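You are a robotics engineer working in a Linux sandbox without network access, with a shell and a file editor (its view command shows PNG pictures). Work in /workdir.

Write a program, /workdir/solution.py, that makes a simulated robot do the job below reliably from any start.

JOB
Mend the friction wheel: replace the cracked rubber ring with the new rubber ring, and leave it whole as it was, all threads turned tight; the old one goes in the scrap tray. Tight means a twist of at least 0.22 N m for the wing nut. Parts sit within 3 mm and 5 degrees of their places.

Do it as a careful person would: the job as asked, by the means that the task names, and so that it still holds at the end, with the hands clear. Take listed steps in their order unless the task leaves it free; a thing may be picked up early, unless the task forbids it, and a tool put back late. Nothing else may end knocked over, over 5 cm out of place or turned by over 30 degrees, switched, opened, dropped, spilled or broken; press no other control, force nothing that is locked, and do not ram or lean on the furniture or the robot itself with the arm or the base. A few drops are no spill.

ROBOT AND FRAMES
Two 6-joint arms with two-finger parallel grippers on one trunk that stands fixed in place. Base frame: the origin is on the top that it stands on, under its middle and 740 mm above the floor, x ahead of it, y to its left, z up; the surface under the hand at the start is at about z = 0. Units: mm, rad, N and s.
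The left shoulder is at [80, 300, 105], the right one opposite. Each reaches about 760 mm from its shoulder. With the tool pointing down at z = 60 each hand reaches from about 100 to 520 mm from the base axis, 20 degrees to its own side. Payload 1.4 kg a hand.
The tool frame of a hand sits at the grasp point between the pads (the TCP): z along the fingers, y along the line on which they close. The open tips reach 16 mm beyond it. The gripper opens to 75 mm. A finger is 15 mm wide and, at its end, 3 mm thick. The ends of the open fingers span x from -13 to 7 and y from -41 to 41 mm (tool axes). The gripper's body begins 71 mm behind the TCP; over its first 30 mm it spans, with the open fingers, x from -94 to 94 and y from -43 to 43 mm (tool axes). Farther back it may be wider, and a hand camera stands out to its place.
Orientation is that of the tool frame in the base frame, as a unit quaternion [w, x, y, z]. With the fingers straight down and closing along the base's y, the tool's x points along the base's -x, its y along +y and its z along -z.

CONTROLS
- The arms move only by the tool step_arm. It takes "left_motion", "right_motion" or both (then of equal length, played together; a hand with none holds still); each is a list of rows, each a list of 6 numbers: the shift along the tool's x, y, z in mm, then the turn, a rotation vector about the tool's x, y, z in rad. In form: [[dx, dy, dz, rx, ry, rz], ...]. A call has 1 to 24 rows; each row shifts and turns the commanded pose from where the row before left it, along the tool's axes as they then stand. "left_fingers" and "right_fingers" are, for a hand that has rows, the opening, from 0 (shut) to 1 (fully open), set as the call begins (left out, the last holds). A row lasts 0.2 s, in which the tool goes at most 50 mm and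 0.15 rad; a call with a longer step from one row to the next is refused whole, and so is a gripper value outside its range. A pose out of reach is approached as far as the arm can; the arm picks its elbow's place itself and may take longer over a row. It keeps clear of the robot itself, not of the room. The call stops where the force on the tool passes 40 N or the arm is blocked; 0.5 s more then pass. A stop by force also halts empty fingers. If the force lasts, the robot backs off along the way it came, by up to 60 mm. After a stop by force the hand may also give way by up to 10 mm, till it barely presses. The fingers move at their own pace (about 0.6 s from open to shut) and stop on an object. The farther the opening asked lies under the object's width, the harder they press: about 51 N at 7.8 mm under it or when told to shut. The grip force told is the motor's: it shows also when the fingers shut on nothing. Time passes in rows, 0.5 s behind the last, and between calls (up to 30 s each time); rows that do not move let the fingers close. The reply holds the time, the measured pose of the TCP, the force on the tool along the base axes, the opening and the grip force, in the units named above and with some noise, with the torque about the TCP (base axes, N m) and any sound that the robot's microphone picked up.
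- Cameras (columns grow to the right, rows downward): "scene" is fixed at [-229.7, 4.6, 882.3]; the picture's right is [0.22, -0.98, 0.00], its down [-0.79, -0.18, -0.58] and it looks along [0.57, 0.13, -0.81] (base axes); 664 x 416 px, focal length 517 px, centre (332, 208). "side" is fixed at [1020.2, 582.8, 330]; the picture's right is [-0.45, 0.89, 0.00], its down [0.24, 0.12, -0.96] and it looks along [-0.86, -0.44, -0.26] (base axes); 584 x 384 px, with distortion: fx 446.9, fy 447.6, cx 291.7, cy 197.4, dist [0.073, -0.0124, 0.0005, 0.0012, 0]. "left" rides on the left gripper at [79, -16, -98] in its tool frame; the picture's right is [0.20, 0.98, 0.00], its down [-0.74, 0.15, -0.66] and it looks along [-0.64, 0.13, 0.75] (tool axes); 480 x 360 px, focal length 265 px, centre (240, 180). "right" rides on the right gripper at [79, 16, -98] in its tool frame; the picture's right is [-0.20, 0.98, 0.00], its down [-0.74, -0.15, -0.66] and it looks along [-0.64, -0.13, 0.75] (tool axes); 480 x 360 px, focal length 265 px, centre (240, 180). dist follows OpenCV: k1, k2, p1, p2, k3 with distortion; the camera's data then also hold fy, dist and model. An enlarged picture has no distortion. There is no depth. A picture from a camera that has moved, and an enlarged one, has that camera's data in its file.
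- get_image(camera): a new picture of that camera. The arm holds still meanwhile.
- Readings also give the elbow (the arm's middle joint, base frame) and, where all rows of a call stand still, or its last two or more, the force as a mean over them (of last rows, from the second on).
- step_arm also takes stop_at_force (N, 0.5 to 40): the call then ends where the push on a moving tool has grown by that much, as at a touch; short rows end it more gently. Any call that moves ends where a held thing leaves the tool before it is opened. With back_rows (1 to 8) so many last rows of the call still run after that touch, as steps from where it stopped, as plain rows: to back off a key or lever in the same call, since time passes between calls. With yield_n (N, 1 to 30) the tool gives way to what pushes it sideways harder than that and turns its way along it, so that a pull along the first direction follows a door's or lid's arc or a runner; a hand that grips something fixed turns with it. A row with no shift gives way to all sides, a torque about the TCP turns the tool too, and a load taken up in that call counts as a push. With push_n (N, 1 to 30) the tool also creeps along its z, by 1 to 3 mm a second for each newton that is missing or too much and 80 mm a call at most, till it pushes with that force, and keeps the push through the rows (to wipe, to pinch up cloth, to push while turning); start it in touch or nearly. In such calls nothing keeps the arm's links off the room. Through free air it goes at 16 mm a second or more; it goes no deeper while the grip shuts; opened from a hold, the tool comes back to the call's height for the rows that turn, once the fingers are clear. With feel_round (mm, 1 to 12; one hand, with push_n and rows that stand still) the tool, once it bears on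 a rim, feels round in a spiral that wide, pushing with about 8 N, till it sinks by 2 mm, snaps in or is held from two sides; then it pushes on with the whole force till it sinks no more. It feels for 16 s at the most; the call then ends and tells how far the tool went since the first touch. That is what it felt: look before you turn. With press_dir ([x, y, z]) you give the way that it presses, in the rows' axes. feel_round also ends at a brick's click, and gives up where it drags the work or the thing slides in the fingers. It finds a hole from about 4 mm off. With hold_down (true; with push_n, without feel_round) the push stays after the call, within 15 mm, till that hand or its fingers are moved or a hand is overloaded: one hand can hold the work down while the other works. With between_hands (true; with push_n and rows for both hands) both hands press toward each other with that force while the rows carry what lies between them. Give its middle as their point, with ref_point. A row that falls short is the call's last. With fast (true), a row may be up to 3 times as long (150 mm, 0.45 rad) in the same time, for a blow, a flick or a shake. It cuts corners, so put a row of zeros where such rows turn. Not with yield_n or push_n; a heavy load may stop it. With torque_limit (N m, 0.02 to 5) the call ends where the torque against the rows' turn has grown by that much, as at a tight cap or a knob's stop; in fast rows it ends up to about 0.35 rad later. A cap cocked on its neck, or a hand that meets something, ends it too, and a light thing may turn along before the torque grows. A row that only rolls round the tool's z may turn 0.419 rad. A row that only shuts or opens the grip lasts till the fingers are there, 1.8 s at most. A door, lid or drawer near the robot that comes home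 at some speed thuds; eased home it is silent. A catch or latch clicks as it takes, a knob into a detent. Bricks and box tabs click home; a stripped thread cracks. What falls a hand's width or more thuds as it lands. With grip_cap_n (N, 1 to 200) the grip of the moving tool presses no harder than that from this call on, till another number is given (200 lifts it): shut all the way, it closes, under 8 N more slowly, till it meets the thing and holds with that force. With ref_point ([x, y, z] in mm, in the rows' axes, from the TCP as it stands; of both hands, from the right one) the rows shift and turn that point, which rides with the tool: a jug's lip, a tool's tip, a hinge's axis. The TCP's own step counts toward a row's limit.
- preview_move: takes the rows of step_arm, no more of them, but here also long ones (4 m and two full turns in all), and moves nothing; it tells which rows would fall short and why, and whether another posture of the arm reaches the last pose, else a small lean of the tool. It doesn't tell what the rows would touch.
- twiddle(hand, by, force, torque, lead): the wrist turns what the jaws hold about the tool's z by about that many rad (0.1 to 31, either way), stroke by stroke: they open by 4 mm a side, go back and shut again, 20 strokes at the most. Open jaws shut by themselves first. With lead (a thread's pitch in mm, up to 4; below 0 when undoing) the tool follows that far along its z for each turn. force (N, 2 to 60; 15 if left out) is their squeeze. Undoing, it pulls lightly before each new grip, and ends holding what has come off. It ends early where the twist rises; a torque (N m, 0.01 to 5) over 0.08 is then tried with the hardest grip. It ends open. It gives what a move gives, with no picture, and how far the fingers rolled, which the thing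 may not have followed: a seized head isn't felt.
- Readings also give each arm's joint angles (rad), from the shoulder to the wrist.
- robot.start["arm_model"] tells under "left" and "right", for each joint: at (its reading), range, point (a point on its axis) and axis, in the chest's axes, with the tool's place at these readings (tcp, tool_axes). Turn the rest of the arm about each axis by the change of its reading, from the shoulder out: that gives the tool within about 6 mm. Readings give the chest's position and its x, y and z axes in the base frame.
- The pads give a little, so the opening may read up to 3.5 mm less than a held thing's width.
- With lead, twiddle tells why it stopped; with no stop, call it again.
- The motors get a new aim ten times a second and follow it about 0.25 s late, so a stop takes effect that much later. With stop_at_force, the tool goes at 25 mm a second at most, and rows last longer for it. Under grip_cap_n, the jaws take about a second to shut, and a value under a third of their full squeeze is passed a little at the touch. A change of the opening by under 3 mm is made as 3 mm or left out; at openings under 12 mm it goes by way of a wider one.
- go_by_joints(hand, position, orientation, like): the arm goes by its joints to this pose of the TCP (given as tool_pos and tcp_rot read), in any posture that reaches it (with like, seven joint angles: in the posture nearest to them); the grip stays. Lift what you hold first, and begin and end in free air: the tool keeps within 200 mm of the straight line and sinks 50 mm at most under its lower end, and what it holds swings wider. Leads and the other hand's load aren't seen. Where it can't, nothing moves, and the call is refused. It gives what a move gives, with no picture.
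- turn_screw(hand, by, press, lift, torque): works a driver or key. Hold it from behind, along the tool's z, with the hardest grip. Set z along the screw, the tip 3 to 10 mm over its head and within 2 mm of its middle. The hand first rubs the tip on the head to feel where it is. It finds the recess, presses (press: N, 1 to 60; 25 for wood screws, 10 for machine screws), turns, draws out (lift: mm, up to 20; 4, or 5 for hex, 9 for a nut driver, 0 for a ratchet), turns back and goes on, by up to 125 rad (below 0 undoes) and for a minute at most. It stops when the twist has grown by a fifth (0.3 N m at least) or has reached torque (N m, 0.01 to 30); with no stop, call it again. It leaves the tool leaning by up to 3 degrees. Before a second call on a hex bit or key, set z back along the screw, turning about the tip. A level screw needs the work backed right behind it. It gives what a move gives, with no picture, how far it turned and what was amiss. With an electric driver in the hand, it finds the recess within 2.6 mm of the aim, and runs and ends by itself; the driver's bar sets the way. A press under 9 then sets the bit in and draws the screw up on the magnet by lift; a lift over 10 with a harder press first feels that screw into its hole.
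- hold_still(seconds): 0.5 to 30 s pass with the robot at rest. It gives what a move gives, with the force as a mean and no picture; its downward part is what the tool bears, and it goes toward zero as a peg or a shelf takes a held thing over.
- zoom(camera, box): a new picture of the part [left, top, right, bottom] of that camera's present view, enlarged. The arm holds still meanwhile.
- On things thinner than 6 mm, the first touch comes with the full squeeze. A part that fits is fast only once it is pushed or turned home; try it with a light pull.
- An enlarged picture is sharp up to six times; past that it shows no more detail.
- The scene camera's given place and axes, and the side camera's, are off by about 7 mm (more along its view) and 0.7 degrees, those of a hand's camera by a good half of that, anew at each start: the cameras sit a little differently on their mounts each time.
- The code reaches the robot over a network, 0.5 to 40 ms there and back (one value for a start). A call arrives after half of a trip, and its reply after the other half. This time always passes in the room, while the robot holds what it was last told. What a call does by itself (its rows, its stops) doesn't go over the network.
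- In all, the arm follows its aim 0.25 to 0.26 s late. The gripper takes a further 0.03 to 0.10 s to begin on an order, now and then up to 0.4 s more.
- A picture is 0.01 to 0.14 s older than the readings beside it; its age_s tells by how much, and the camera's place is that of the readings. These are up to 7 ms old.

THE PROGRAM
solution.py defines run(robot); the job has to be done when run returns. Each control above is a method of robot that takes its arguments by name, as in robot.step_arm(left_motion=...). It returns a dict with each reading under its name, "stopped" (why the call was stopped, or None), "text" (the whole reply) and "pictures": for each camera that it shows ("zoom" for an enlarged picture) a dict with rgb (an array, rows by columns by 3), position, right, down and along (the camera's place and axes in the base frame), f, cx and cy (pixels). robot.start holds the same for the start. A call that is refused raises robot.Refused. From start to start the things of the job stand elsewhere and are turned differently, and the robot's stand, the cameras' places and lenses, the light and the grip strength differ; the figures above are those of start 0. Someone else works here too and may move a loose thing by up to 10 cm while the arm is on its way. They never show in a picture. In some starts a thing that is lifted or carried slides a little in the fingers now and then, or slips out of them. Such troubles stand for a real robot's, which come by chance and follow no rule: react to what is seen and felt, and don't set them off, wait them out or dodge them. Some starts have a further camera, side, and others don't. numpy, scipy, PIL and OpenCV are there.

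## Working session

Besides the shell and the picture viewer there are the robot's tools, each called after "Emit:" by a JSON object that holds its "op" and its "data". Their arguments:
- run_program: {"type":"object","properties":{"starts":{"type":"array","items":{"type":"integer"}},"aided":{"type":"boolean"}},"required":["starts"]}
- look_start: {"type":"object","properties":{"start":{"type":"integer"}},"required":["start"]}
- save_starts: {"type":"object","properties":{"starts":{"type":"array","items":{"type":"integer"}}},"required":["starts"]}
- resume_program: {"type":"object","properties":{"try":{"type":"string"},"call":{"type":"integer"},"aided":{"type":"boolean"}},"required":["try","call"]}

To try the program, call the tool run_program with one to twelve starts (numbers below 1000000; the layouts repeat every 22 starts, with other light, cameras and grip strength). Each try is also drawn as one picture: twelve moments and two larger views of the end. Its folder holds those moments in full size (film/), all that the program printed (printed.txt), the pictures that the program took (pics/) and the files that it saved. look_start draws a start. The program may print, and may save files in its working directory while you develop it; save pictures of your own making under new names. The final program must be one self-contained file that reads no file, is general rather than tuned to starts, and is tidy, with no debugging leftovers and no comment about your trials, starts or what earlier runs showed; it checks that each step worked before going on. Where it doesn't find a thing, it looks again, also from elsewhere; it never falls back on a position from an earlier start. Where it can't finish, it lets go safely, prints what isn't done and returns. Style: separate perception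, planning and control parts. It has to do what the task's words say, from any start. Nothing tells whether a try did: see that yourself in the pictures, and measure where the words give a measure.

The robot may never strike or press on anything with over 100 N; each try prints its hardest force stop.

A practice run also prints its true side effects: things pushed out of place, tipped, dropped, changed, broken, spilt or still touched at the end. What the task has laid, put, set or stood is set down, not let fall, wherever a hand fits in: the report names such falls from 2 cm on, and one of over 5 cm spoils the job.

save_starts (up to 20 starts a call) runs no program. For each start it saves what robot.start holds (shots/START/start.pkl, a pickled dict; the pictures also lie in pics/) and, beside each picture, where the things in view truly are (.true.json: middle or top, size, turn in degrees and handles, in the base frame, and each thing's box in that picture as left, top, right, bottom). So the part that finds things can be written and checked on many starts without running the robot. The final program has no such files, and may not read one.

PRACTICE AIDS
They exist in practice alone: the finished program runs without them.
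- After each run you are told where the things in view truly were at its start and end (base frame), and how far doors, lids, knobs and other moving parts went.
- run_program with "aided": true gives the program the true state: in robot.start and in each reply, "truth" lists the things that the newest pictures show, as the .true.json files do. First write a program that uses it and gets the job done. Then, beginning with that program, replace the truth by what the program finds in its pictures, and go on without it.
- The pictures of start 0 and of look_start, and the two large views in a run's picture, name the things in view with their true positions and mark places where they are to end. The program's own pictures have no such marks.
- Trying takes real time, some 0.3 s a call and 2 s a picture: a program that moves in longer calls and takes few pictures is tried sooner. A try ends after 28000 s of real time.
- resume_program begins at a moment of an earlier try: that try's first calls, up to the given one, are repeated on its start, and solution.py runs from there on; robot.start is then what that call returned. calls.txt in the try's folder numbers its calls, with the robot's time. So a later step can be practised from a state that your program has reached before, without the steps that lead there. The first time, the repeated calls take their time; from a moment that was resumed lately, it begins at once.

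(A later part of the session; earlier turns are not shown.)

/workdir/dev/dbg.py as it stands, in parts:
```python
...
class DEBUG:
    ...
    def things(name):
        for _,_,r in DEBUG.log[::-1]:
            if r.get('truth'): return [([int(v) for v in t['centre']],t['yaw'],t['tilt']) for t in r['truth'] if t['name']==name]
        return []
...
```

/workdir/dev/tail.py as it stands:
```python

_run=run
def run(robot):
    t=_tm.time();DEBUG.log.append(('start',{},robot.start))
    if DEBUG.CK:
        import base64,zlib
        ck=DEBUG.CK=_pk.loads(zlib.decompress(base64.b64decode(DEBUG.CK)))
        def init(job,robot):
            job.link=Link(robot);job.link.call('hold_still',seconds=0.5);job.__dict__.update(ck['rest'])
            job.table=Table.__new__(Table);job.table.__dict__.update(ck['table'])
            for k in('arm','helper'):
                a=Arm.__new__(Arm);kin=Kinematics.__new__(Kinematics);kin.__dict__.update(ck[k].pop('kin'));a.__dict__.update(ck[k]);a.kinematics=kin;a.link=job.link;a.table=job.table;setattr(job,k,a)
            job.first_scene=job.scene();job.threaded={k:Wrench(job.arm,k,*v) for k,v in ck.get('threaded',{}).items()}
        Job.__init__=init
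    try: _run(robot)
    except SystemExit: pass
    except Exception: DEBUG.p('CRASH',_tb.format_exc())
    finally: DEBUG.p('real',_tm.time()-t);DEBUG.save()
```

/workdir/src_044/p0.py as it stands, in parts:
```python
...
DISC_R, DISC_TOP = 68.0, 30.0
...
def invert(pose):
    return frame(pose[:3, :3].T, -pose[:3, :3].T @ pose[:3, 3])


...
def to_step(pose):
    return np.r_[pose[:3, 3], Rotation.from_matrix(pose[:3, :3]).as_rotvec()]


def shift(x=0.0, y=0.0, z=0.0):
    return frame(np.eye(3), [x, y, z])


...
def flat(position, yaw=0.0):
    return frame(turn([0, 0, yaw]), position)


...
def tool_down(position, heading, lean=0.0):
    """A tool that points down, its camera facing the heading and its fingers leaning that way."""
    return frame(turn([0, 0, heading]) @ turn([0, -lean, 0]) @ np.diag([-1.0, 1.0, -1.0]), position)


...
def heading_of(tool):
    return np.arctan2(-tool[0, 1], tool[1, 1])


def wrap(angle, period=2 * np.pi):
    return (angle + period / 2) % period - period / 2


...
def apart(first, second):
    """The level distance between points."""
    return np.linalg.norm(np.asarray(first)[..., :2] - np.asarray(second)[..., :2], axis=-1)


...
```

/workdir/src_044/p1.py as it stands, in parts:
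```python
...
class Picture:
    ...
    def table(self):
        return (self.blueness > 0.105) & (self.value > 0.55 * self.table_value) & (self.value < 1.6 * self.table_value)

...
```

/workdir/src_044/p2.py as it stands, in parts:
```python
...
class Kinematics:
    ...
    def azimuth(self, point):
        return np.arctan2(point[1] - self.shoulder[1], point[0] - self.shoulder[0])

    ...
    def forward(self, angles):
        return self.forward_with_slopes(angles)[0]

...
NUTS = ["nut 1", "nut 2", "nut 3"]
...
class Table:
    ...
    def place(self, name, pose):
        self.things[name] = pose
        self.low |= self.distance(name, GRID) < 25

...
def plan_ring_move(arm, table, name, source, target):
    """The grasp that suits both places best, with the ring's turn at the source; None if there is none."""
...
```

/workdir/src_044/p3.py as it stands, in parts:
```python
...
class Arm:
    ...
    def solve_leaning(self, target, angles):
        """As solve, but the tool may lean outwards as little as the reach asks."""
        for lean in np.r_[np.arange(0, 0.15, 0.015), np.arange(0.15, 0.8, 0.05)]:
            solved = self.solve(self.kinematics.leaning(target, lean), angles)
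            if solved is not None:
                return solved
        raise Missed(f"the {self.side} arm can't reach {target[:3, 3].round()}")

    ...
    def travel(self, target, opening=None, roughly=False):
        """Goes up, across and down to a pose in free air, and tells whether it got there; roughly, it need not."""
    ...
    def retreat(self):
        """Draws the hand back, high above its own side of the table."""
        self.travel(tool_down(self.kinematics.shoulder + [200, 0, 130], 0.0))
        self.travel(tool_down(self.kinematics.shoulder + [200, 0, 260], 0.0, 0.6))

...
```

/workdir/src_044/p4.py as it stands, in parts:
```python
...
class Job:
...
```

```bash
cd /workdir && cat src/p3.py
```

```text
# --------------------------------------------------------------------------------------
# Control: one arm with its camera
# --------------------------------------------------------------------------------------

TRAVEL_HEIGHT = 100.0
EMPTY_OPENING = 6.0


class Failed(Exception):
    """A step that could not be done."""


class Missed(Exception):
    """A step that went amiss and is worth another look and try."""


class Slipped(Missed):
    """A part has left the fingers at about this pose."""

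    def __init__(self, name, pose):
        super().__init__(f"the {name} slipped out of the fingers")
        self.name, self.pose = name, pose


class Gone(Slipped):
    """A nut is no longer on its stud."""


class Link:
    """The robot and its latest readings."""

    def __init__(self, robot):
        self.robot, self.readings = robot, robot.start

    def call(self, control, **arguments):
        reply = getattr(self.robot, control)(**arguments)
        DEBUG.log.append((control, arguments, reply))  # dev
        if "left_tool_pos" in reply:
            self.readings = reply
        return reply


class Arm:
    """Poses here are the readings put right by what the hand's camera has seen.

    While the hand carries a thing, holds is its name and load is its pose in the tool's frame.
    The wrist meets its stop before the readings tell; spare_lean is the turn that is kept in hand for that.
    """

    def __init__(self, link, side, kinematics, table):
        self.link, self.side, self.kinematics, self.table = link, side, kinematics, table
        first = link.readings["pictures"][side]
        self.balance = colour_balance(first["rgb"])
        self.lens = {key: first[key] for key in ("f", "cx", "cy", "right", "down", "along", "position")} | {"rgb": None}
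        self.picture_size = np.array(first["rgb"].shape[1::-1])
        self.camera = invert(self.read_pose) @ Picture(first, self.balance).pose
        self.offsets, self.correction, self.spare_lean = np.zeros(6), np.eye(4), 0.05
        self.commanded = self.reached
        self.holds, self.load = None, np.eye(4)

    def reading(self, name):
        return self.link.readings[f"{self.side}_{name}"]

    @property
    def angles(self):
        return np.array(self.reading("joint angles"))[JOINTS]

    @property
    def read_pose(self):
        w, x, y, z = self.reading("tcp_rot")
        return frame(Rotation.from_quat([x, y, z, w]).as_matrix(), self.reading("tool_pos"))

    @property
    def reached(self):
        return self.kinematics.inverse(self.read_pose, self.angles)

    @property
    def pose(self):
        return self.correction @ self.kinematics.forward(self.reached + self.offsets)

    @property
    def aim(self):
        return self.correction @ self.kinematics.forward(self.commanded + self.offsets)

    @property
    def position(self):
        return self.pose[:3, 3]

    @property
    def opening(self):
        return self.reading("opening")

    @property
    def twist(self):
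        """The torque that resists a clockwise turn."""
        return self.reading("wrist_torque")[2]

    @property
    def borne(self):
        """Whether something pushes the tool up."""
        return self.reading("contact_force")[2] > 1.5

    @property  # dev
    def force(self):  # dev
        return np.array(self.reading("contact_force"))  # dev

    def held_back(self, height):
        """After a pull from this height, whether what the fingers grip has stayed; they may ride up on it a little."""
        rise = self.position[2] - height
        return rise < 3.5 or (rise < 7 and self.reading("contact_force")[2] < -3.5)

    def azimuth(self, point):
        return self.kinematics.azimuth(point)

    def look(self, about=None, size=0.0):
        """A picture of the hand's camera, enlarged to so many mm round a point if one is given."""
        pose = self.pose
        if about is None:
            raw = self.link.call("get_image", camera=self.side)["pictures"][self.side]
        else:
            view = Picture(self.lens, self.balance, pose @ self.camera)
            share = np.clip(2 * view.focal * size / apply(invert(view.pose), about)[2] / self.picture_size[1], 1 / 6, 1)
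            extent = share * self.picture_size / 2
            middle = np.clip(view.project(about), extent, self.picture_size - extent)
            box = [int(round(value)) for value in (*(middle - extent), *(middle + extent))]
            raw = self.link.call("zoom", camera=self.side, box=box)["pictures"]["zoom"]
        DEBUG.notes.append((len(DEBUG.log) - 1, pose @ self.camera, pose, self.opening, self.balance))  # dev
        return Picture(raw, self.balance, pose @ self.camera, gripper_hulls(pose, self.opening))

    def solve(self, target, angles=None, margin=0.01):
        """The angles to command for a pose, or None if it is out of reach."""
        kinematics = self.kinematics
        angles = kinematics.inverse(invert(self.correction) @ target, None if angles is None else angles + self.offsets)
        if angles is None or not kinematics.allows(angles - self.offsets, margin):
            return None
        angles = angles - self.offsets
        strained = kinematics.inverse(kinematics.leaning(kinematics.forward(angles), -self.spare_lean), angles)
        return angles if kinematics.allows(strained, 0.0) else None

    def solve_leaning(self, target, angles):
        """As solve, but the tool may lean outwards as little as the reach asks."""
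        for lean in np.r_[np.arange(0, 0.15, 0.015), np.arange(0.15, 0.8, 0.05)]:
            solved = self.solve(self.kinematics.leaning(target, lean), angles)
            if solved is not None:
                return solved
        raise Missed(f"the {self.side} arm can't reach {target[:3, 3].round()}")

    def follow(self, poses, opening=None, **options):
        """Plays one row a pose; returns why the robot stopped early, if it did."""
        rows, angles = [], self.commanded
        for pose in poses:
            previous, angles = angles, self.solve_leaning(pose, angles)
            rows += joint_rows(self.kinematics, previous, angles, options.get("fast"))
        if opening is not None:
            options[f"{self.side}_fingers"] = float(np.clip(opening / FULL_OPENING, 0, 1))
        stopped = None
        for first in range(0, len(rows), 24):
            reply = self.link.call("step_arm", **{f"{self.side}_motion": rows[first:first + 24]}, **options)
            stopped = reply["stopped"] or ("out of reach" if "out of reach" in reply["text"] else None)
            if DEBUG.extra() and 'torque grew' not in (stopped or ''): DEBUG.p('TEXT', DEBUG.extra(), self.opening)  # dev
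            if stopped:
                break
        self.commanded = self.reached if stopped else angles
        if self.holds and (self.opening < EMPTY_OPENING or "left the tool" in (stopped or "")):
            slip, self.holds = Slipped(self.holds, self.pose @ self.load), None
            DEBUG.p('SLIP', slip.name, DEBUG.desc(slip.pose), DEBUG.nut(self) if 'nut' in slip.name else DEBUG.truth(slip.name))  # dev
            raise slip
        return stopped

    def line(self, start, target, pace=30.0, swing=0.12):
        pivot = self.load[:3, 3] if self.holds else np.zeros(3)
        return straight_path(self.kinematics, start, target, pivot, pace, swing)

    def move(self, target, pace=30.0, rest=1, swing=0.12, **options):
        return self.follow(self.line(self.aim, target, pace, swing) + [target] * rest, **options)

    def trim(self, gain=0.6):
        """In free air, takes the lag of the soft joints into the next command."""
        self.commanded = self.commanded + gain * (self.reached - self.commanded)

    def settle(self, target, tolerance=0.7, tries=4):
        gain = 0.8
        for _ in range(tries):
            before = self.position
            if np.linalg.norm(before - target[:3, 3]) < tolerance:
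                return
            self.trim(gain)
            self.move(target, rest=0)
            gain = 1.5 if np.linalg.norm(self.position - before) < 0.4 else 0.8

    def rise(self, height=TRAVEL_HEIGHT):
        if self.position[2] < height - 5:
            self.move(shift(z=height - self.aim[2, 3]) @ self.aim, pace=15)
            self.trim()

    def travel(self, target, opening=None, roughly=False):
        """Goes up, across and down to a pose in free air, and tells whether it got there; roughly, it need not."""
        self.rise()
        above = shift(z=max(0, TRAVEL_HEIGHT - target[2, 3])) @ target
        poses = self.table.skirting([self.aim] + self.line(self.aim, above), self.kinematics.shoulder)[1:] + [above]
        if DEBUG.bow > 1: DEBUG.p('bow %.0f' % DEBUG.bow, self.aim[:3, 3], above[:3, 3])  # dev
        if target[2, 3] < TRAVEL_HEIGHT:
            poses += self.line(above, target, 20) + [target]
        stopped = self.follow(poses, None if self.holds else opening)
        if stopped and not roughly:
            raise Missed(f"the arm was held up: {stopped}")
        self.trim()
        return not stopped

    def lower(self, target, beyond=20.0):
        """Goes down on a pose until something bears the tool; returns how far above the pose that was."""
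        heights, aim = [self.position[2]], target
        for height in np.arange(self.aim[2, 3] - target[2, 3], -beyond, -3.5)[1:]:
            aim = shift(*at_height(target[:3, 3] - self.position, 0) / 2) @ aim
            self.move(shift(z=height) @ aim, rest=0)
            heights.append(self.position[2])
            span = 3 if self.borne else 5
            if len(heights) > span and heights[-span] - heights[-1] < 1.5:
                break
        return heights[-1] - target[2, 3]

    def grasp(self, name, part, width, slack=3.5):
        """Shuts the fingers on a thing of about this width that lies at this pose."""
        opening = self.opening
        self.follow([self.aim] * 3, opening=0)
        if abs(self.opening - width) > slack:
            self.release(opening)
            raise Missed(f"the fingers didn't meet the {name}")
        self.holds, self.load = name, invert(self.pose) @ part

    def lift(self):
        """Raises the thing in the hand gently from where it lies, then up and level."""
        self.move(shift(z=30) @ self.aim, pace=7, rest=0)
        held = self.aim @ self.load
        height = max(held[2, 3], TRAVEL_HEIGHT - GRIP_HEIGHT)
        self.move(self.holding_at(flat(at_height(held[:3, 3], height), yaw_of(held))), pace=15)
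        self.trim()

    def holding_at(self, pose):
        """The tool pose that puts the load at this pose."""
        return pose @ invert(self.load)

    def refit_load(self, fit, picture):
        seen = fit(picture, self.pose @ self.load)
        DEBUG.p('refit', None if seen is None else to_step(invert(self.pose @ self.load) @ seen) * [1, 1, 1, 57, 57, 57])  # dev
        if seen is not None:
            self.load = invert(self.pose) @ seen

    def release(self, opening):
        self.holds = None
        self.follow([self.aim] * 2, opening)
        self.commanded = self.reached

    def retreat(self):
        """Draws the hand back, high above its own side of the table."""
        self.travel(tool_down(self.kinematics.shoulder + [200, 0, 130], 0.0))
        self.travel(tool_down(self.kinematics.shoulder + [200, 0, 260], 0.0, 0.6))

    def calibrate_camera(self):
        """Finds where the camera sits on the hand from its view of the fingers, over a ground that sets them off."""
        shoulder, mounts = self.kinematics.shoulder, []
        azimuths = self.kinematics.inwards * np.array([0.0, 0.45, 0.9])
        for radius, azimuth in [(205, angle) for angle in azimuths] + [(290, angle) for angle in azimuths[::-1]]:
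            self.travel(tool_down(shoulder + radius * direction(azimuth) + [0, 0, 120], azimuth), FULL_OPENING)
            picture = self.look(self.position, 47)
            picture.hulls = []
            fit = fit_fingers(picture, self.pose, self.opening)
            DEBUG.p('camera', fit.support, fit.seen, (invert(fit.pose) @ picture.pose)[:3, 3])  # dev
            if fit.holds(0.6, 58):
                mounts.append(Choice(-fit.support.sum(), invert(fit.pose) @ picture.pose))
                if fit.support.min() >= 3:
                    break
        if not mounts:
            raise Failed(f"the {self.side} camera shows its fingers too poorly")
        self.camera = cheapest(mounts)

    def calibrate_joints(self, sightings, wheel):
        """Finds the joints' offsets that make all sightings show one level wheel; returns its pose."""
        camera, forward = self.camera, self.kinematics.forward

        def unpack(x):
            place = flat(at_height(wheel[:3, 3], 0) + x[6:9] * [10, 10, 2], yaw_of(wheel) + x[9] * 0.1)
            return x[:6] * 0.05, place, frame(turn(x[10:] * 0.007), np.zeros(3)) @ camera

        def misfit(x):
            offsets, place, mount = unpack(x)
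            errors = [to_step(invert(forward(angles + offsets)) @ place @ invert(mount @ seen))
                      for angles, seen in sightings]
            return np.r_[(np.array(errors) / [0.5, 0.5, 0.5, 0.004, 0.004, 0.004]).ravel(), x]

        result = least_squares(misfit, np.zeros(13), loss="soft_l1", f_scale=2.0)
        self.offsets, place, self.camera = unpack(result.x)
        drift = np.mean([forward(angles) - forward(angles + self.offsets) for angles, _ in sightings], 0)
        self.correction = shift(*drift[:2, 3], -place[2, 3])
        self.spare_lean = max(0.0, 0.55 * self.offsets[PITCH_JOINTS].sum())
        DEBUG.p('offsets', np.degrees(self.offsets), place[:3, 3], np.degrees(yaw_of(place)), 'rms', result.fun[:-13].reshape(-1, 6).std(0))  # dev
        return self.correction @ place


# --------------------------------------------------------------------------------------
# Control: turning a wing nut on its stud
# --------------------------------------------------------------------------------------

NUT_WIDTH = 14.7
ROLL_LIMIT = np.radians(110)
TIGHT_TWIST = 0.52


class Wrench:
    """Works a nut in half turns. Rolls count from the arm's azimuth, heights are those of the nut's underside."""

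    def __init__(self, arm, name, stud, height):
        self.arm, self.name, self.stud, self.height = arm, name, stud, height
        self.azimuth = arm.azimuth(stud)

    @property
    def roll(self):
        return wrap(heading_of(self.arm.aim) - self.azimuth)

    @property
    def nut(self):
        return flat(self.stud + [0, 0, self.height])

    def grip(self, roll, rise=0.0):
        """The fingers reach as low on the nut as the plate lets them."""
        return grip_from_above(self.nut, self.azimuth + roll, GRIP_HEIGHT + rise - min(self.height - NUT_SEAT, 2.5))

    def engage(self, near):
        """Looks how the wings stand and brings the open fingers down beside them, at a roll near this one."""
        arm = self.arm
        arm.release(NUT_OPENING)
        arm.travel(self.grip(near, 34))
        heights = []
        for _ in range(2):
            picture = arm.look(apply(self.nut, [0, 0, NUT_H]), 25)
            heights.append(nut_height(picture, self.stud))
            if heights[-1] is not None:
                self.height = np.clip(self.height, heights[-1] - self.stud[2] - 4, heights[-1] - self.stud[2] + 4)
            yaw = wing_yaw(picture, spot_nut(picture, self.nut[:3, 3], 6).pose, "goldness")
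            DEBUG.p('wings', np.degrees(yaw), heights[-1], DEBUG.nut(arm))  # dev
            roll = near + wrap(yaw - self.azimuth - near, np.pi)
            arm.move(self.grip(roll, 27))
            arm.trim()
        if not any(heights):
            raise Gone(self.name, self.nut)
        arm.move(self.grip(roll), pace=8)
        arm.settle(self.grip(roll), 1.5)

    def regrip(self, roll):
        """Lets go, rolls over the wings and comes down beside them."""
        above, turned, down = self.grip(self.roll, 32), self.grip(roll, 32), self.grip(roll)
        over = [above] * 2 + self.arm.line(above, turned, swing=0.4) + [turned]
        self.arm.follow([self.arm.aim] * 2 + over + [self.grip(roll, 12), down], NUT_OPENING, fast=True)
        DEBUG.state(self.arm, 'regrip', down[:3, 3], quiet=True)  # dev
        if np.linalg.norm(self.arm.position - down[:3, 3]) > (6.5 if self.arm.borne else 9):
            raise Missed(f"the fingers came down on {self.name}")
        self.arm.trim()

    def check_grip(self):
        if abs(self.arm.opening - NUT_WIDTH) > 3.5:
            raise Missed(f"the fingers lost {self.name}")

    def stroke(self, roll, swing, pull=0.0, **options):
        """Shuts the fingers and turns, with a pull at the end if one is asked."""
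        start = self.roll
        poses = [self.arm.aim] * 2 + self.arm.line(self.grip(start), self.grip(roll), swing=swing)
        stopped = self.arm.follow(poses + [self.grip(roll, pull)] * (2 if pull else 0), 0, fast=True, **options)
        DEBUG.state(self.arm, 'stroke %.1f' % self.height, self.grip(0.0)[:3, 3], quiet=True)  # dev
        self.check_grip()
        self.height = np.clip(self.height + PITCH * (self.roll - start) / (2 * np.pi), NUT_SEAT, STUD_TOP - 1.5)
        return stopped

    def comes_away(self, roll, swing):
        """Turns to a roll and pulls; returns whether the nut follows."""
        arm, start = self.arm, self.arm.position[2]
        self.stroke(roll, swing, pull=16)
        if arm.held_back(start):
            return False
        arm.move(self.grip(self.roll, 30))
        DEBUG.state(arm, 'long pull', self.grip(0.0)[:3, 3], quiet=True)  # dev
        self.check_grip()
        return arm.position[2] > self.grip(roll, 14)[2, 3]

    def undo(self):
        """Turns the nut until it comes away in the fingers. At the stud's end it may need no more than the pull."""
        self.engage(-0.3)
        free = (self.height > STUD_TOP - 4 and self.comes_away(self.roll, 0.14)) or self.comes_away(ROLL_LIMIT, 0.14)
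        for _ in range(30):
            if free:
                self.arm.holds, self.arm.load = self.name, invert(self.grip(0.0)) @ facing(self.nut, self.azimuth)
                return
            self.regrip(-np.pi / 2)
            free = self.comes_away(np.pi / 2, 0.38)
        raise Failed(f"{self.name} doesn't come off")

    def tighten(self):
        """From fingers beside the wings, turns the nut down until it is tight."""
        resisting = False
        for _ in range(80):
            if self.roll < (-ROLL_LIMIT if resisting else 0.05 - np.pi / 2):
                self.regrip(self.roll + np.pi)
            if resisting:
                self.stroke(self.roll - 0.06, 0.14)
                if self.arm.twist > TIGHT_TWIST:
                    return
                resisting = self.arm.twist > 0.18
            else:
                swing = 0.3 if self.height > NUT_SEAT + 1.5 else 0.14
                resisting = bool(self.stroke(-np.pi / 2, swing, torque_limit=0.22)) or self.arm.twist > 0.18
        raise Failed(f"{self.name} doesn't get tight")
```

```bash
cd /workdir && cat src/p0.py; cat runs/045_start168/printed.txt; tail -60 runs/045_start168/calls.txt | cut -c1-220
```

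```text
"""Replaces the rubber ring of the friction wheel.

One arm undoes the three wing nuts, parks them and the clamp plate on the table, lays the
cracked ring in the scrap tray, seats the new ring, and puts the plate and the nuts back.
The other arm only helps to search, and fetches the new ring if that lies out of reach.

Units are mm, rad, N and N m. A pose is a 4 x 4 matrix. The origin of a part lies in the
middle of its underside; that of the wheel lies on the table, with x towards a stud.
"""
import itertools
from collections import namedtuple
from contextlib import suppress
from copy import copy
from functools import cached_property, partial

import cv2
import numpy as np
from scipy.optimize import least_squares
from scipy.spatial.transform import Rotation

# --------------------------------------------------------------------------------------
# Dimensions
# --------------------------------------------------------------------------------------

DISC_R, DISC_TOP = 68.0, 30.0
STUD_ANGLES = np.arange(3) * 2 * np.pi / 3
STUDS = 45.0 * np.stack([np.cos(STUD_ANGLES), np.sin(STUD_ANGLES), np.zeros(3)], 1)
STUD_R, STUD_TOP, STUD_TOP_R, PITCH = 4.0, 58.5, 3.1, 1.25
STUD_HEAD = np.array([(STUD_R, 57.4), (STUD_TOP_R, STUD_TOP)])
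RING_R, RING_WALL_R, RING_H = 76.0, 68.0, 16.0
RING_SECTION = np.array([(60, 0.7), (60.7, 0), (70, 0), (73.2, 1.6), (75.2, 4.5), (76, 8),
                         (75.2, 11.5), (73.2, 14.4), (70, 16), (60.7, 16), (60, 15.3)])
PLATE_SEAT = DISC_TOP + RING_H
PLATE_R, PLATE_H, PLATE_EDGE, HOLE_R = 68.0, 2.5, 1.5, 4.7
HUB_R, HUB_BORE, HUB_TOP = 12.45, 9.3, 20.6
NUT_SEAT = PLATE_SEAT + PLATE_H
NUT_R, NUT_FOOT_R, NUT_BORE, NUT_H, WING_R = 6.7, 7.7, 4.4, 10.0, 18.0
WING = np.array([(6.5, 10.2), (11.2, 18), (14.8, 20), (17.7, 18.4), (WING_R, 13), (13.2, 4.9), (7, 3)])
WING_CREST = np.array([(8.5, 12.5), (10, 15), (11.5, 17.5), (13.2, 18.5), (15, 19.5), (16.2, 18.5)])
TRAY_HALF, TRAY_FLOOR, TRAY_RIM = 100.0, 4.0, 30.0
TRAY_SECTION = np.array([(95, 0), (TRAY_HALF, TRAY_RIM)])
TIP, FULL_OPENING = 16.0, 75.0


# --------------------------------------------------------------------------------------
# Geometry
# --------------------------------------------------------------------------------------

def frame(rotation, position):
    pose = np.eye(4)
    pose[:3, :3], pose[:3, 3] = rotation, position
    return pose


def apply(pose, points):
    return np.asarray(points, float) @ pose[:3, :3].T + pose[:3, 3]


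def invert(pose):
    return frame(pose[:3, :3].T, -pose[:3, :3].T @ pose[:3, 3])


def turn(vector):
    return cv2.Rodrigues(np.asarray(vector, float))[0]


def from_step(step):
    return frame(turn(step[3:6]), step[:3])


def to_step(pose):
    return np.r_[pose[:3, 3], Rotation.from_matrix(pose[:3, :3]).as_rotvec()]


def shift(x=0.0, y=0.0, z=0.0):
    return frame(np.eye(3), [x, y, z])


def spin(angle):
    return frame(turn([0, 0, angle]), [0, 0, 0])


def flat(position, yaw=0.0):
    return frame(turn([0, 0, yaw]), position)


def at_height(point, height):
    return np.array([point[0], point[1], height], float)


def facing(pose, yaw):
    """This pose turned about its own z to a yaw."""
    return pose @ spin(yaw - yaw_of(pose))


def tool_down(position, heading, lean=0.0):
    """A tool that points down, its camera facing the heading and its fingers leaning that way."""
    return frame(turn([0, 0, heading]) @ turn([0, -lean, 0]) @ np.diag([-1.0, 1.0, -1.0]), position)


def yaw_of(pose):
    return np.arctan2(pose[1, 0], pose[0, 0])


def tilt_of(pose):
    return np.arccos(np.clip(pose[2, 2], -1, 1))


def heading_of(tool):
    return np.arctan2(-tool[0, 1], tool[1, 1])


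def wrap(angle, period=2 * np.pi):
    return (angle + period / 2) % period - period / 2


def direction(angle):
    return np.stack([np.cos(angle), np.sin(angle), np.zeros_like(angle)], -1)


def spokes(count):
    """So many level directions, evenly spread."""
    return direction(np.arange(count) * 2 * np.pi / count)


def apart(first, second):
    """The level distance between points."""
    return np.linalg.norm(np.asarray(first)[..., :2] - np.asarray(second)[..., :2], axis=-1)


def orthonormal(matrix):
    u, _, v = np.linalg.svd(matrix)
    return u @ v

Stopped, as the arm was held up: out of reach. Not done: seat the new ring; put the clamp plate back; screw nut 1 back on; screw nut 2 back on; screw nut 3 back on; check that nut 1 is tight; check that nut 2 is tight; check that nut 3 is tight; check the mended wheel.
214 459.9 s step_arm
215 459.9 s get_image
216 461.6 s step_arm
217 462.3 s step_arm
218 463.7 s step_arm
219 465.3 s step_arm
220 466.4 s step_arm
221 467.5 s step_arm
222 470.4 s step_arm
223 470.4 s get_image
224 474.5 s step_arm
225 474.5 s get_image
226 475.4 s step_arm
227 476.1 s step_arm
228 476.9 s step_arm
229 477.6 s step_arm
230 478.4 s step_arm
231 479.2 s step_arm
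232 479.9 s step_arm
233 480.7 s step_arm
234 481.4 s step_arm
235 482.3 s step_arm
236 483.1 s step_arm
237 483.8 s step_arm
238 484.6 s step_arm
239 485.3 s step_arm
240 486.1 s step_arm
241 487.3 s step_arm
242 489.5 s step_arm
243 490.5 s step_arm
244 493.3 s step_arm
245 493.4 s get_image
246 495.6 s step_arm
247 495.7 s get_image
248 500.0 s step_arm
249 500.1 s get_image
250 501.5 s step_arm
251 501.6 s get_image
252 503.6 s step_arm
253 505.1 s step_arm
254 505.2 s get_image
255 507.1 s step_arm
256 508.5 s step_arm
257 508.5 s get_image
258 510.3 s step_arm
259 511.9 s step_arm
260 511.9 s get_image
261 513.7 s step_arm
262 515.2 s step_arm
263 515.3 s get_image
264 517.1 s step_arm
265 518.6 s step_arm
266 518.6 s get_image
267 520.3 s step_arm
268 521.5 s step_arm
269 526.6 s step_arm
270 528.6 s step_arm
271 529.5 s step_arm
272 531.3 s step_arm
273 533.1 s step_arm
```

View /workdir/runs/045_start168/film.png

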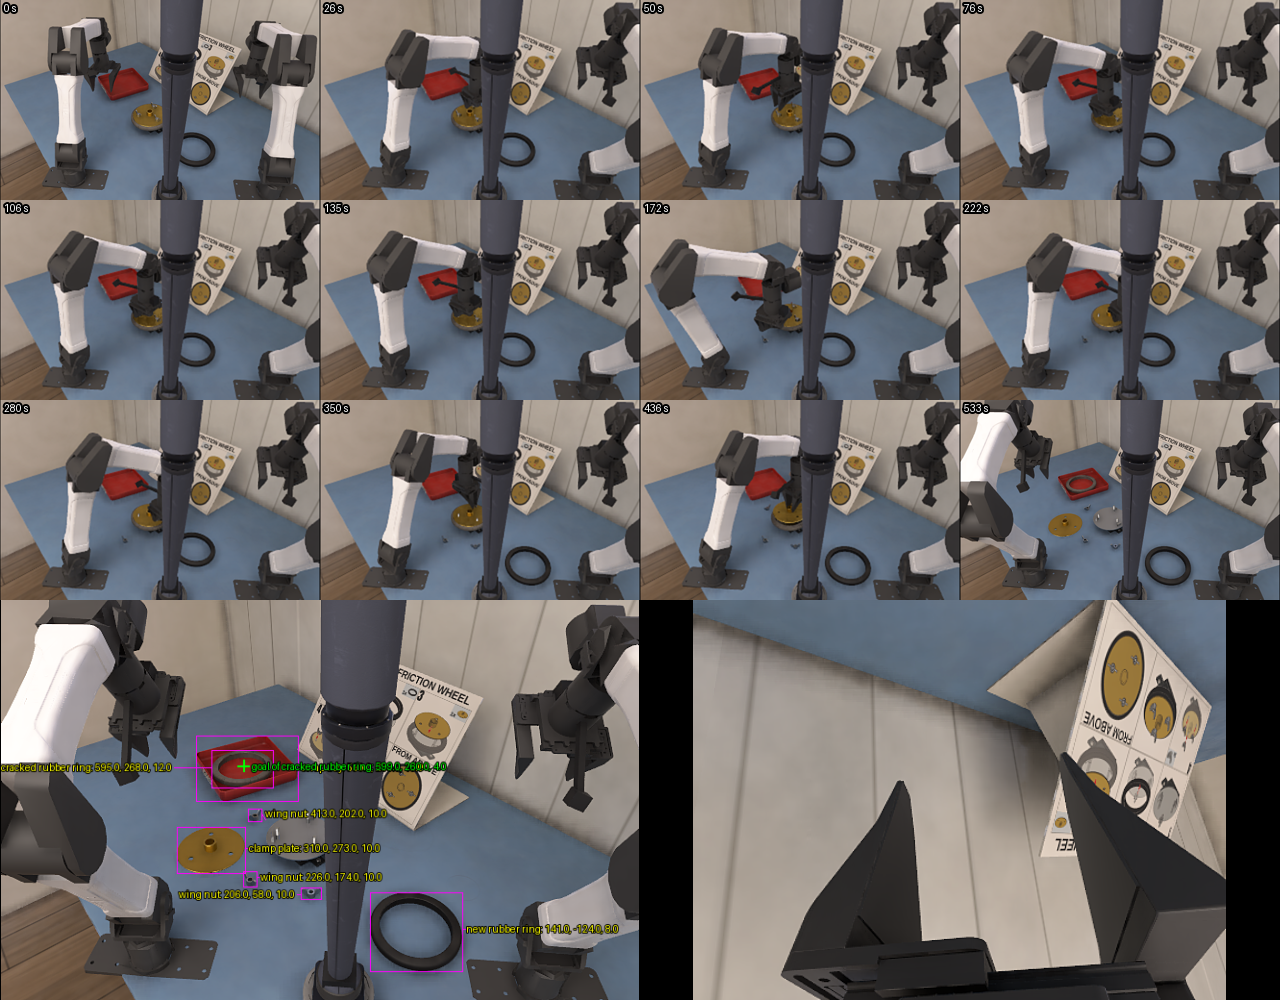

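```bash
cd /workdir && cat dev/b.py && python dev/b.py && grep -c DEBUG solution.py
```

```text
#!/usr/bin/env python3
# b.py [ck=path] [stop=prefix] [patch=file] | final
import sys,zlib,base64,py_compile
a=dict(x.split('=',1) if '=' in x else (x,'') for x in sys.argv[1:])
R=lambda f:open('/workdir/'+f).read()
parts=[R(f'src/p{k}.py') for k in range(5)]
if 'final' in a:
    import re
    s='\n'.join(parts)
    s=''.join(l for l in s.splitlines(True) if not l.rstrip().endswith('# dev'))
    s=re.sub(r'\n{4,}','\n\n\n',s)
else:
    s=parts[0]+R('dev/dbg.py')+''.join(parts[1:])+R('dev/tail.py')
    if 'ck' in a: s+='DEBUG.CK=%r\n'%base64.b64encode(zlib.compress(open(a['ck'],'rb').read())).decode()
    if 'stop' in a: s+='DEBUG.stop=%r\n'%a['stop']
    if 'patch' in a: s+=R(a['patch'])
open('/workdir/solution.py','w').write(s);py_compile.compile('/workdir/solution.py',doraise=True)
65
```

Emit:
{"op": "run_program", "data": {"starts": [168]}}

```text
start 168: the program ran to its end; ended at 1051 s after 556 calls; force stops 0; side effects: none; picture: runs/046_start168/film.png
truly, at the start (base frame, mm): new rubber ring middle [207.0, -81.0, 8.0], turned 91.0 degrees; clamp plate middle [332.0, 92.0, 56.0], turned -135.0 degrees; wing nut middle [301.0, 60.0, 59.0], turned -135.0 degrees; wing nut middle [376.0, 80.0, 59.0], turned -135.0 degrees; wing nut middle [321.0, 135.0, 59.0], turned -135.0 degrees; cracked rubber ring middle [332.0, 92.0, 38.0], turned -135.0 degrees; scrap top [599.0, 260.0, 4.0], turned -146.0 degrees; scrap tray middle [599.0, 260.0, 15.0], turned -146.0 degrees; leaflet middle [619.0, -71.0, 133.0], turned -137.0 degrees
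truly, at the end (base frame, mm): new rubber ring middle [333.0, 92.0, 38.0], turned 125.0 degrees; clamp plate middle [333.0, 92.0, 56.0], turned -135.0 degrees; wing nut middle [301.0, 60.0, 58.0], turned 16.0 degrees; wing nut middle [376.0, 80.0, 58.0], turned -81.0 degrees; wing nut middle [321.0, 135.0, 58.0], turned -156.0 degrees; cracked rubber ring middle [596.0, 266.0, 12.0], turned -157.0 degrees; scrap top [599.0, 260.0, 4.0], turned -146.0 degrees; scrap tray middle [599.0, 260.0, 15.0], turned -146.0 degrees
```

```bash
cd /workdir && grep -n "=====\|MISSED\|TEXT\|plan new\|locate new" runs/046_start168/out.txt | cut -c1-260 | head -60
```

```text
1:[0 0s] ===== find the wheel (ck 18)
19:[18 26s] ===== find the tray (ck 17)
22:[28 42s] ===== find the new ring (ck 16)
24:[30 45s] locate new ring 0.77 [208.9 -89.1   6. ] yaw -0 tilt 0.7 []
25:[30 45s] ===== find room for the clamp plate (ck 15)
26:[30 45s] ===== take off nut 1 (ck 14)
63:[81 174s] ===== take off nut 2 (ck 13)
100:[132 298s] ===== take off nut 3 (ck 12)
137:[184 424s] ===== take off the clamp plate (ck 11)
148:[211 452s] ===== lay the cracked ring in the scrap tray (ck 10)
168:[248 496s] ===== seat the new ring (ck 9)
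170:[250 501s] locate new ring 0.78 [209.3 -89.6   5.5] yaw -0 tilt 0.8 []
171:[250 501s] plan new ring (0.0, 1, 0, 2) roll 0
179:[278 529s] locate new ring 0.03 [331.7  85.3  30.5] yaw -0 tilt 0.2 []
181:[278 529s] ===== put the clamp plate back (ck 8)
193:[302 555s] ===== screw nut 1 back on (ck 7)
248:[374 701s] ===== screw nut 2 back on (ck 6)
295:[441 843s] ===== screw nut 3 back on (ck 5)
344:[507 986s] ===== check that nut 1 is tight (ck 4)
351:[520 1003s] ===== check that nut 2 is tight (ck 3)
359:[534 1021s] ===== check that nut 3 is tight (ck 2)
366:[547 1037s] ===== check the mended wheel (ck 1)
```

```bash
cd /workdir && cat dev/dbg.py dev/tail.py; sed -n 168,181p runs/046_start168/out.txt | cut -c1-250
```

```text
import pickle as _pk, time as _tm, traceback as _tb
np.set_printoptions(precision=1,suppress=True,linewidth=200)
class DEBUG:
    log=[];notes=[];fit=None;out=None;link=None;plan=None;CK=None;stop=None;only=None;bow=0
    NAMES={'plate':'clamp plate','wheel':'clamp plate','old ring':'cracked rubber ring','new ring':'new rubber ring','tray':'scrap tray'}
    @staticmethod
    def p(*a):
        if DEBUG.out is None: DEBUG.out=open('out.txt','w')
        t=DEBUG.link.readings['t'] if DEBUG.link else 0
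        print(f'[{len(DEBUG.log)-1} {t:.0f}s]',*a,file=DEBUG.out,flush=True)
    @staticmethod
    def things(name):
        for _,_,r in DEBUG.log[::-1]:
            if r.get('truth'): return [([int(v) for v in t['centre']],t['yaw'],t['tilt']) for t in r['truth'] if t['name']==name]
        return []
    @staticmethod
    def truth(name): return DEBUG.things(DEBUG.NAMES[name])
    @staticmethod
    def nut(arm):
        n=DEBUG.things('wing nut')
        return min(n,key=lambda t:np.linalg.norm(np.array(t[0])-arm.position)) if n else None
    @staticmethod
    def desc(T): return None if T is None else f'{T[:3,3]} yaw %.0f tilt %.1f'%tuple(np.degrees([yaw_of(T),tilt_of(T)]))
    @staticmethod
    def state(arm,tag,ref=np.zeros(3),name='nut',quiet=False):
        DEBUG.p(('  ~' if quiet else '')+tag,'STOP' if arm.link.readings['stopped'] else '','o',arm.opening,'F',arm.force,'T',arm.twist,'p',arm.position-ref,'h %.0f'%np.degrees(wrap(heading_of(arm.pose)-arm.azimuth(arm.position))),DEBUG.nut(arm) if name.startswith('nut') else DEBUG.truth(name))
    @staticmethod
    def margin(fit,share,least):
        if DEBUG.link:
            names=[f.name for f in _tb.extract_stack()[-6:-2]]
            DEBUG.p('  ~holds','>'.join(names[-3:]),'%.2f'%(fit.support.sum()/max(least,share*fit.seen.sum())),fit.support,fit.seen)
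    @staticmethod
    def extra():
        return [l for l in DEBUG.link.readings['text'].split('\n') if not (l.split(':')[0].startswith(('left_','right_','chest')) or l.startswith(('t:','head pan','stops so far')) or 'joints allow' in l)]
    @staticmethod
    def save():
        _pk.dump(DEBUG.log,open('log.pkl','wb'));_pk.dump(DEBUG.notes,open('notes.pkl','wb'))
    @staticmethod
    def dump(job):
        arm=lambda a:{k:v for k,v in a.__dict__.items() if k not in('link','kinematics','table')}|{'kin':dict(a.kinematics.__dict__)}
        return dict(arm=arm(job.arm),helper=arm(job.helper),table=dict(job.table.__dict__),rest={k:v for k,v in job.__dict__.items() if k not in('arm','helper','table','link','first_scene','threaded')},threaded={k:(w.stud,w.height) for k,w in job.threaded.items()})
    @staticmethod
    def begin(job,steps):
        DEBUG.link=job.link
        if DEBUG.CK: steps=[s for s in job.steps()][-DEBUG.CK['left']:]
        return steps
    @staticmethod
    def step(job,steps):
        DEBUG.p('=====',steps[0][0],'(ck %d)'%len(steps))
        _pk.dump(DEBUG.dump(job)|{'left':len(steps)},open('ck_%d.pkl'%len(steps),'wb'))
        if DEBUG.stop and steps[0][0].startswith(DEBUG.stop): raise SystemExit

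_run=run
def run(robot):
    t=_tm.time();DEBUG.log.append(('start',{},robot.start))
    if DEBUG.CK:
        import base64,zlib
        ck=DEBUG.CK=_pk.loads(zlib.decompress(base64.b64decode(DEBUG.CK)))
        def init(job,robot):
            job.link=Link(robot);job.link.call('hold_still',seconds=0.5);job.__dict__.update(ck['rest'])
            job.table=Table.__new__(Table);job.table.__dict__.update(ck['table'])
            for k in('arm','helper'):
                a=Arm.__new__(Arm);kin=Kinematics.__new__(Kinematics);kin.__dict__.update(ck[k].pop('kin'));a.__dict__.update(ck[k]);a.kinematics=kin;a.link=job.link;a.table=job.table;setattr(job,k,a)
            job.first_scene=job.scene();job.threaded={k:Wrench(job.arm,k,*v) for k,v in ck.get('threaded',{}).items()}
        Job.__init__=init
    try: _run(robot)
    except SystemExit: pass
    except Exception: DEBUG.p('CRASH',_tb.format_exc())
    finally: DEBUG.p('real',_tm.time()-t);DEBUG.save()
[248 496s] ===== seat the new ring (ck 9)
[250 501s]   ~holds locate>find_ring>fit_ring 1.95 [112 113] [112 119]
[250 501s] locate new ring 0.78 [209.3 -89.6   5.5] yaw -0 tilt 0.8 []
[250 501s] plan new ring (0.0, 1, 0, 2) roll 0
[252 504s]   ~holds seat_new_ring>pick_ring>fit_ring 2.38 [57 81] [57 88]
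[252 504s] close [209.8 -90.1   6.1] yaw -69 tilt 0.7 []
[257 510s] ring up  o 16.0 F [ 1.8 -4.  -0.5] T -0.01 p [276.5 -66.6  98. ] h -9 []
[259 514s]   ~holds put_ring>refit_load>fit_ring 1.86 [39 54] [41 56]
[259 514s] refit [ 2.3  0.4  0.4 -0.3  0.1  0. ]
[273 524s] put new ring gap 0.1  o 16.0 F [ 2.7 -1.9  5.9] T 0.03 p [372.3 139.3  49.3] h -11 []
[278 529s]   ~holds locate>find_ring>fit_ring 1.78 [101  89] [101 112]
[278 529s] locate new ring 0.03 [331.7  85.3  30.5] yaw -0 tilt 0.2 []
[278 529s] lies at [-0.4  0.2  0.5] 0.2299978293713052
[278 529s] ===== put the clamp plate back (ck 8)
```

```bash
cd /workdir && python dev/b.py ck=runs/046_start168/ck_9.pkl stop="put the clamp"
```

```text
(no output)
```

Emit:
{"op": "resume_program", "data": {"try": "045_start168", "call": 247}}

```text
start 168: the program ran to its end; ended at 534 s after 28 calls; force stops 0; side effects: none; picture: runs/047_start168/film.png
truly, at the start (base frame, mm): new rubber ring middle [207.0, -81.0, 8.0], turned 91.0 degrees; clamp plate middle [332.0, 92.0, 56.0], turned -135.0 degrees; wing nut middle [301.0, 60.0, 59.0], turned -135.0 degrees; wing nut middle [376.0, 80.0, 59.0], turned -135.0 degrees; wing nut middle [321.0, 135.0, 59.0], turned -135.0 degrees; cracked rubber ring middle [332.0, 92.0, 38.0], turned -135.0 degrees; scrap top [599.0, 260.0, 4.0], turned -146.0 degrees; scrap tray middle [599.0, 260.0, 15.0], turned -146.0 degrees; leaflet middle [619.0, -71.0, 133.0], turned -137.0 degrees
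truly, at the end (base frame, mm): new rubber ring middle [141.0, -124.0, 8.0], turned 92.0 degrees; clamp plate middle [310.0, 273.0, 10.0], turned -105.0 degrees; wing nut middle [206.0, 58.0, 10.0], turned -82.0 degrees; wing nut middle [413.0, 202.0, 10.0], turned -39.0 degrees; wing nut middle [226.0, 174.0, 10.0], turned -132.0 degrees; cracked rubber ring middle [595.0, 268.0, 12.0], turned -161.0 degrees; scrap top [599.0, 260.0, 4.0], turned -146.0 degrees; scrap tray middle [599.0, 260.0, 15.0], turned -146.0 degrees
Stopped, as the arm was held up: out of reach. Not done: seat the new ring; put the clamp plate back; screw nut 1 back on; screw nut 2 back on; screw nut 3 back on; check that nut 1 is tight; check that nut 2 is tight; check that nut 3 is tight; check the mended wheel.
```

```bash
cd /workdir && cut -c1-420 runs/047_start168/out.txt | head -30
```

```text
[2 497s] ===== seat the new ring (ck 9)
[6 502s]   ~holds locate>find_ring>fit_ring 1.91 [113 110] [113 120]
[6 502s] locate new ring 0.79 [ 144.  -134.6    8.1] yaw -0 tilt 1.0 []
[6 502s] plan new ring (0.0, 1, 0, 2) roll 0
[7 505s] TEXT ['left hand out of reach, approached as far as the arm can: row 4 (row 4: the arm would meet the other arm; short by 10.0 mm and 0.017 rad)'] 34.2
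[7 505s] MISSED the arm was held up: out of reach
[9 506s]   ~holds locate>find_ring>fit_ring 1.91 [111 106] [111 116]
[9 506s] locate new ring 0.73 [ 144.6 -134.1    8.9] yaw -0 tilt 1.0 []
[9 506s] plan new ring (0.0, 1, 0, 2) roll 0
[10 508s] TEXT ['left hand out of reach, approached as far as the arm can: row 3 (row 3: the arm would meet the other arm; short by 4.0 mm and 0.0 rad)'] 33.6
[10 508s] MISSED the arm was held up: out of reach
[12 510s]   ~holds locate>find_ring>fit_ring 1.90 [109 104] [109 115]
[12 510s] locate new ring 0.74 [ 144.2 -134.1    8.7] yaw -0 tilt 0.9 []
[12 510s] plan new ring (0.0, 1, 0, 2) roll 0
[13 512s] TEXT ['left hand out of reach, approached as far as the arm can: row 3 (row 3: the arm would meet the other arm; short by 5.0 mm and 0.0 rad)'] 33.8
[13 512s] MISSED the arm was held up: out of reach
[15 513s]   ~holds locate>find_ring>fit_ring 1.92 [112 108] [112 117]
[15 513s] locate new ring 0.74 [ 144.  -134.     8.5] yaw -0 tilt 1.0 []
[15 513s] plan new ring (0.0, 1, 0, 2) roll 0
[16 515s] TEXT ['left hand out of reach, approached as far as the arm can: row 3 (row 3: the arm would meet the other arm; short by 6.0 mm and 0.0 rad)'] 34.2
[16 515s] MISSED the arm was held up: out of reach
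[18 516s]   ~holds locate>find_ring>fit_ring 1.90 [109 105] [109 116]
[18 516s] locate new ring 0.74 [ 144.2 -135.     9. ] yaw -0 tilt 1.2 []
[18 516s] plan new ring (0.0, 1, 0, 2) roll 0
[19 518s] TEXT ['left hand out of reach, approached as far as the arm can: row 3 (row 3: the arm would meet the other arm; short by 5.0 mm and 0.0 rad)'] 34.2
[19 518s] MISSED the arm was held up: out of reach
[21 520s]   ~holds locate>find_ring>fit_ring 1.92 [110 107] [111 115]
[21 520s] locate new ring 0.74 [ 144.2 -134.2    8.5] yaw -0 tilt 0.9 []
[21 520s] plan new ring (0.0, 1, 0, 2) roll 0
[22 522s] TEXT ['left hand out of reach, approached as far as the arm can: row 3 (row 3: the arm would meet the other arm; short by 4.0 mm and 0.0 rad)'] 34.2
```

```bash
cd /workdir && cat > dev/moved.py <<'E'
import glob,re,numpy as np,collections
first={}
for f in sorted(glob.glob('runs/*/out.txt')):
    last={};rows=[]
    L=open(f).read().split('\n')
    full='find the wheel' in L[0] if L else False
    slips=set()
    for l in L:
        m=re.search(r'SLIP (\w+ ?\w*) \[',l)
        if m: last.pop(m.group(1).strip(),None)
        m=re.search(r'(ring up|plate up)',l)
        m=re.search(r'\] locate (new ring|tray|plate|nut \d|old ring) (?:[\d.]+ )?\[([-\d. ]+)\]',l)
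        if m:
            n=m.group(1);p=np.array(m.group(2).split(),float)
            if n=='new ring' and full and n not in last and f not in first: first[f]=p
            if n in last and 25<np.linalg.norm(p[:2]-last[n][:2])<125 and abs(p[2]-last[n][2])<12: rows.append((n,last[n][:2].round(),p[:2].round()))
            last[n]=p
    if rows and f>='runs/02': print(f.split('/')[1],[(n,a.tolist(),b.tolist()) for n,a,b in rows])
lay={}
for f,p in first.items(): lay[int(re.search(r'start(\d+)',f).group(1))%22]=p
for k in sorted(lay): print(k,lay[k].round())
E
python dev/moved.py | cut -c1-200
```

```text
024_start49 [('new ring', [196.0, 42.0], [164.0, -26.0])]
024_start51 [('new ring', [338.0, 101.0], [404.0, 167.0])]
025_start0 [('new ring', [242.0, 70.0], [329.0, 79.0])]
025_start1 [('new ring', [149.0, 80.0], [204.0, 140.0])]
025_start11 [('new ring', [329.0, 205.0], [331.0, 163.0])]
025_start2 [('plate', [273.0, 278.0], [269.0, 310.0]), ('new ring', [275.0, 99.0], [297.0, 130.0])]
025_start3 [('plate', [323.0, 336.0], [308.0, 370.0]), ('new ring', [313.0, 124.0], [369.0, 200.0]), ('plate', [362.0, 226.0], [369.0, 200.0])]
025_start4 [('plate', [315.0, 271.0], [283.0, 295.0])]
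025_start7 [('plate', [293.0, 266.0], [270.0, 291.0])]
030_start54 [('new ring', [249.0, -36.0], [260.0, 16.0])]
030_start62 [('new ring', [142.0, -106.0], [92.0, -105.0])]
031_start71 [('new ring', [197.0, 42.0], [190.0, 133.0])]
032_start74 [('new ring', [259.0, 31.0], [196.0, -28.0])]
032_start80 [('new ring', [210.0, -90.0], [185.0, -149.0]), ('new ring', [181.0, -132.0], [224.0, -95.0])]
035_start86 [('new ring', [252.0, -229.0], [198.0, -239.0])]
035_start89 [('new ring', [148.0, 80.0], [158.0, -12.0])]
035_start92 [('new ring', [202.0, 60.0], [189.0, 148.0])]
038_start108 [('new ring', [254.0, -229.0], [298.0, -172.0])]
038_start110 [('new ring', [260.0, -277.0], [273.0, -235.0])]
038_start118 [('new ring', [259.0, 31.0], [340.0, 20.0])]
039_start122 [('new ring', [204.0, 31.0], [281.0, 55.0])]
039_start128 [('new ring', [142.0, -106.0], [172.0, -166.0]), ('new ring', [176.0, -146.0], [160.0, -73.0])]
040_start133 [('new ring', [148.0, 80.0], [197.0, 134.0])]
041_start136 [('new ring', [201.0, 61.0], [213.0, -2.0])]
041_start147 [('plate', [368.0, 496.0], [439.0, 522.0])]
041_start148 [('new ring', [206.0, 30.0], [261.0, -2.0])]
041_start149 [('new ring', [256.0, -15.0], [199.0, -10.0])]
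043_start153 [('new ring', [557.0, -385.0], [526.0, -446.0])]
043_start73 [('nut 2', [318.0, 66.0], [240.0, 110.0])]
0 [ 256. -283.   10.]
1 [148.  79.   3.]
2 [ 147. -125.    4.]
3 [ 206. -146.    6.]
4 [202.  60.   1.]
5 [196.  44.   3.]
6 [ 268. -154.    5.]
7 [206.  -1.   4.]
8 [259.  31.   0.]
9 [279. 238.  -2.]
10 [247. -37.   4.]
11 [300. 293.  -0.]
12 [205.  30.   2.]
13 [255. 240.  -2.]
14 [209. -89.   6.]
15 [208.  25.   4.]
16 [204.  30.   3.]
17 [256. -15.   3.]
18 [ 143. -105.    4.]
19 [200. -48.   0.]
20 [ 253. -239.    5.]
21 [ 557. -386.   -0.]
```

```bash
cd /workdir && cat > dev/patch_map.py <<'E'

def _steps(job):
    def probe():
        job.arm.retreat(); job.helper.retreat()
        seat = job.wheel @ shift(z=DISC_TOP)
        for n in NUTS: job.table.things.pop(n, None)
        for arm in (job.arm, job.helper):
            arm.travel(tool_down(arm.kinematics.shoulder + [200, 0, 130], 0.0))
            for x in (20, 60, 100, 140, 180, 220, 260):
                line = []
                for y in range(-220, 221, 40):
                    p = np.array([x, y, 0.0])
                    if np.hypot(x, y) < 120 or min(apart(p, s) for s in job.table.shoulders) < 125:
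                        line.append('   .   '); continue
                    job.table.place('new ring', flat(p))
                    target = seat if arm is job.arm else flat([230, 0, 0])
                    plan = plan_ring_move(arm, job.table, 'new ring', flat(p), target)
                    if plan is None:
                        line.append(' noplan'); continue
                    held, ring = plan
                    grip = ring @ invert(held)
                    above = shift(z=100 - grip[2, 3]) @ grip
                    way = arm.line(arm.aim, above, 45, 0.2)
                    poses = [arm.aim] + way + [shift(z=35) @ grip, grip]
                    poses = [arm.kinematics.forward(arm.solve_leaning(q, None)) for q in poses]
                    rows = [to_step(invert(a) @ b).tolist() for a, b in zip(poses, poses[1:])]
                    try:
                        t = job.link.robot.preview_move(**{arm.side + '_motion': rows})['text']
                    except Exception as e:
                        t = 'REFUSED ' + str(e)
                    DEBUG.p('  ~', arm.side, x, y, DEBUG.plan, grip[:3, 3], len(rows), t.replace('\n', ' | ')[:400])
                    tag = 'A' if 'other arm' in t else 'M' if 'would meet' in t else 'R' if 'short by' in t else 'ok'
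                    line.append('%2s%+4.0f%s' % (tag, np.degrees(wrap(heading_of(grip) - arm.azimuth(p))), 'p' if DEBUG.plan[1] > 0 else 'm'))
                DEBUG.p('MAP', arm.side, '%4d' % x, ' '.join(line))
            arm.retreat()
        raise SystemExit
    return [('probe', probe)] * 9
Job.steps = _steps
E
python dev/b.py ck=runs/046_start168/ck_9.pkl patch=dev/patch_map.py
```

```text
(no output)
```

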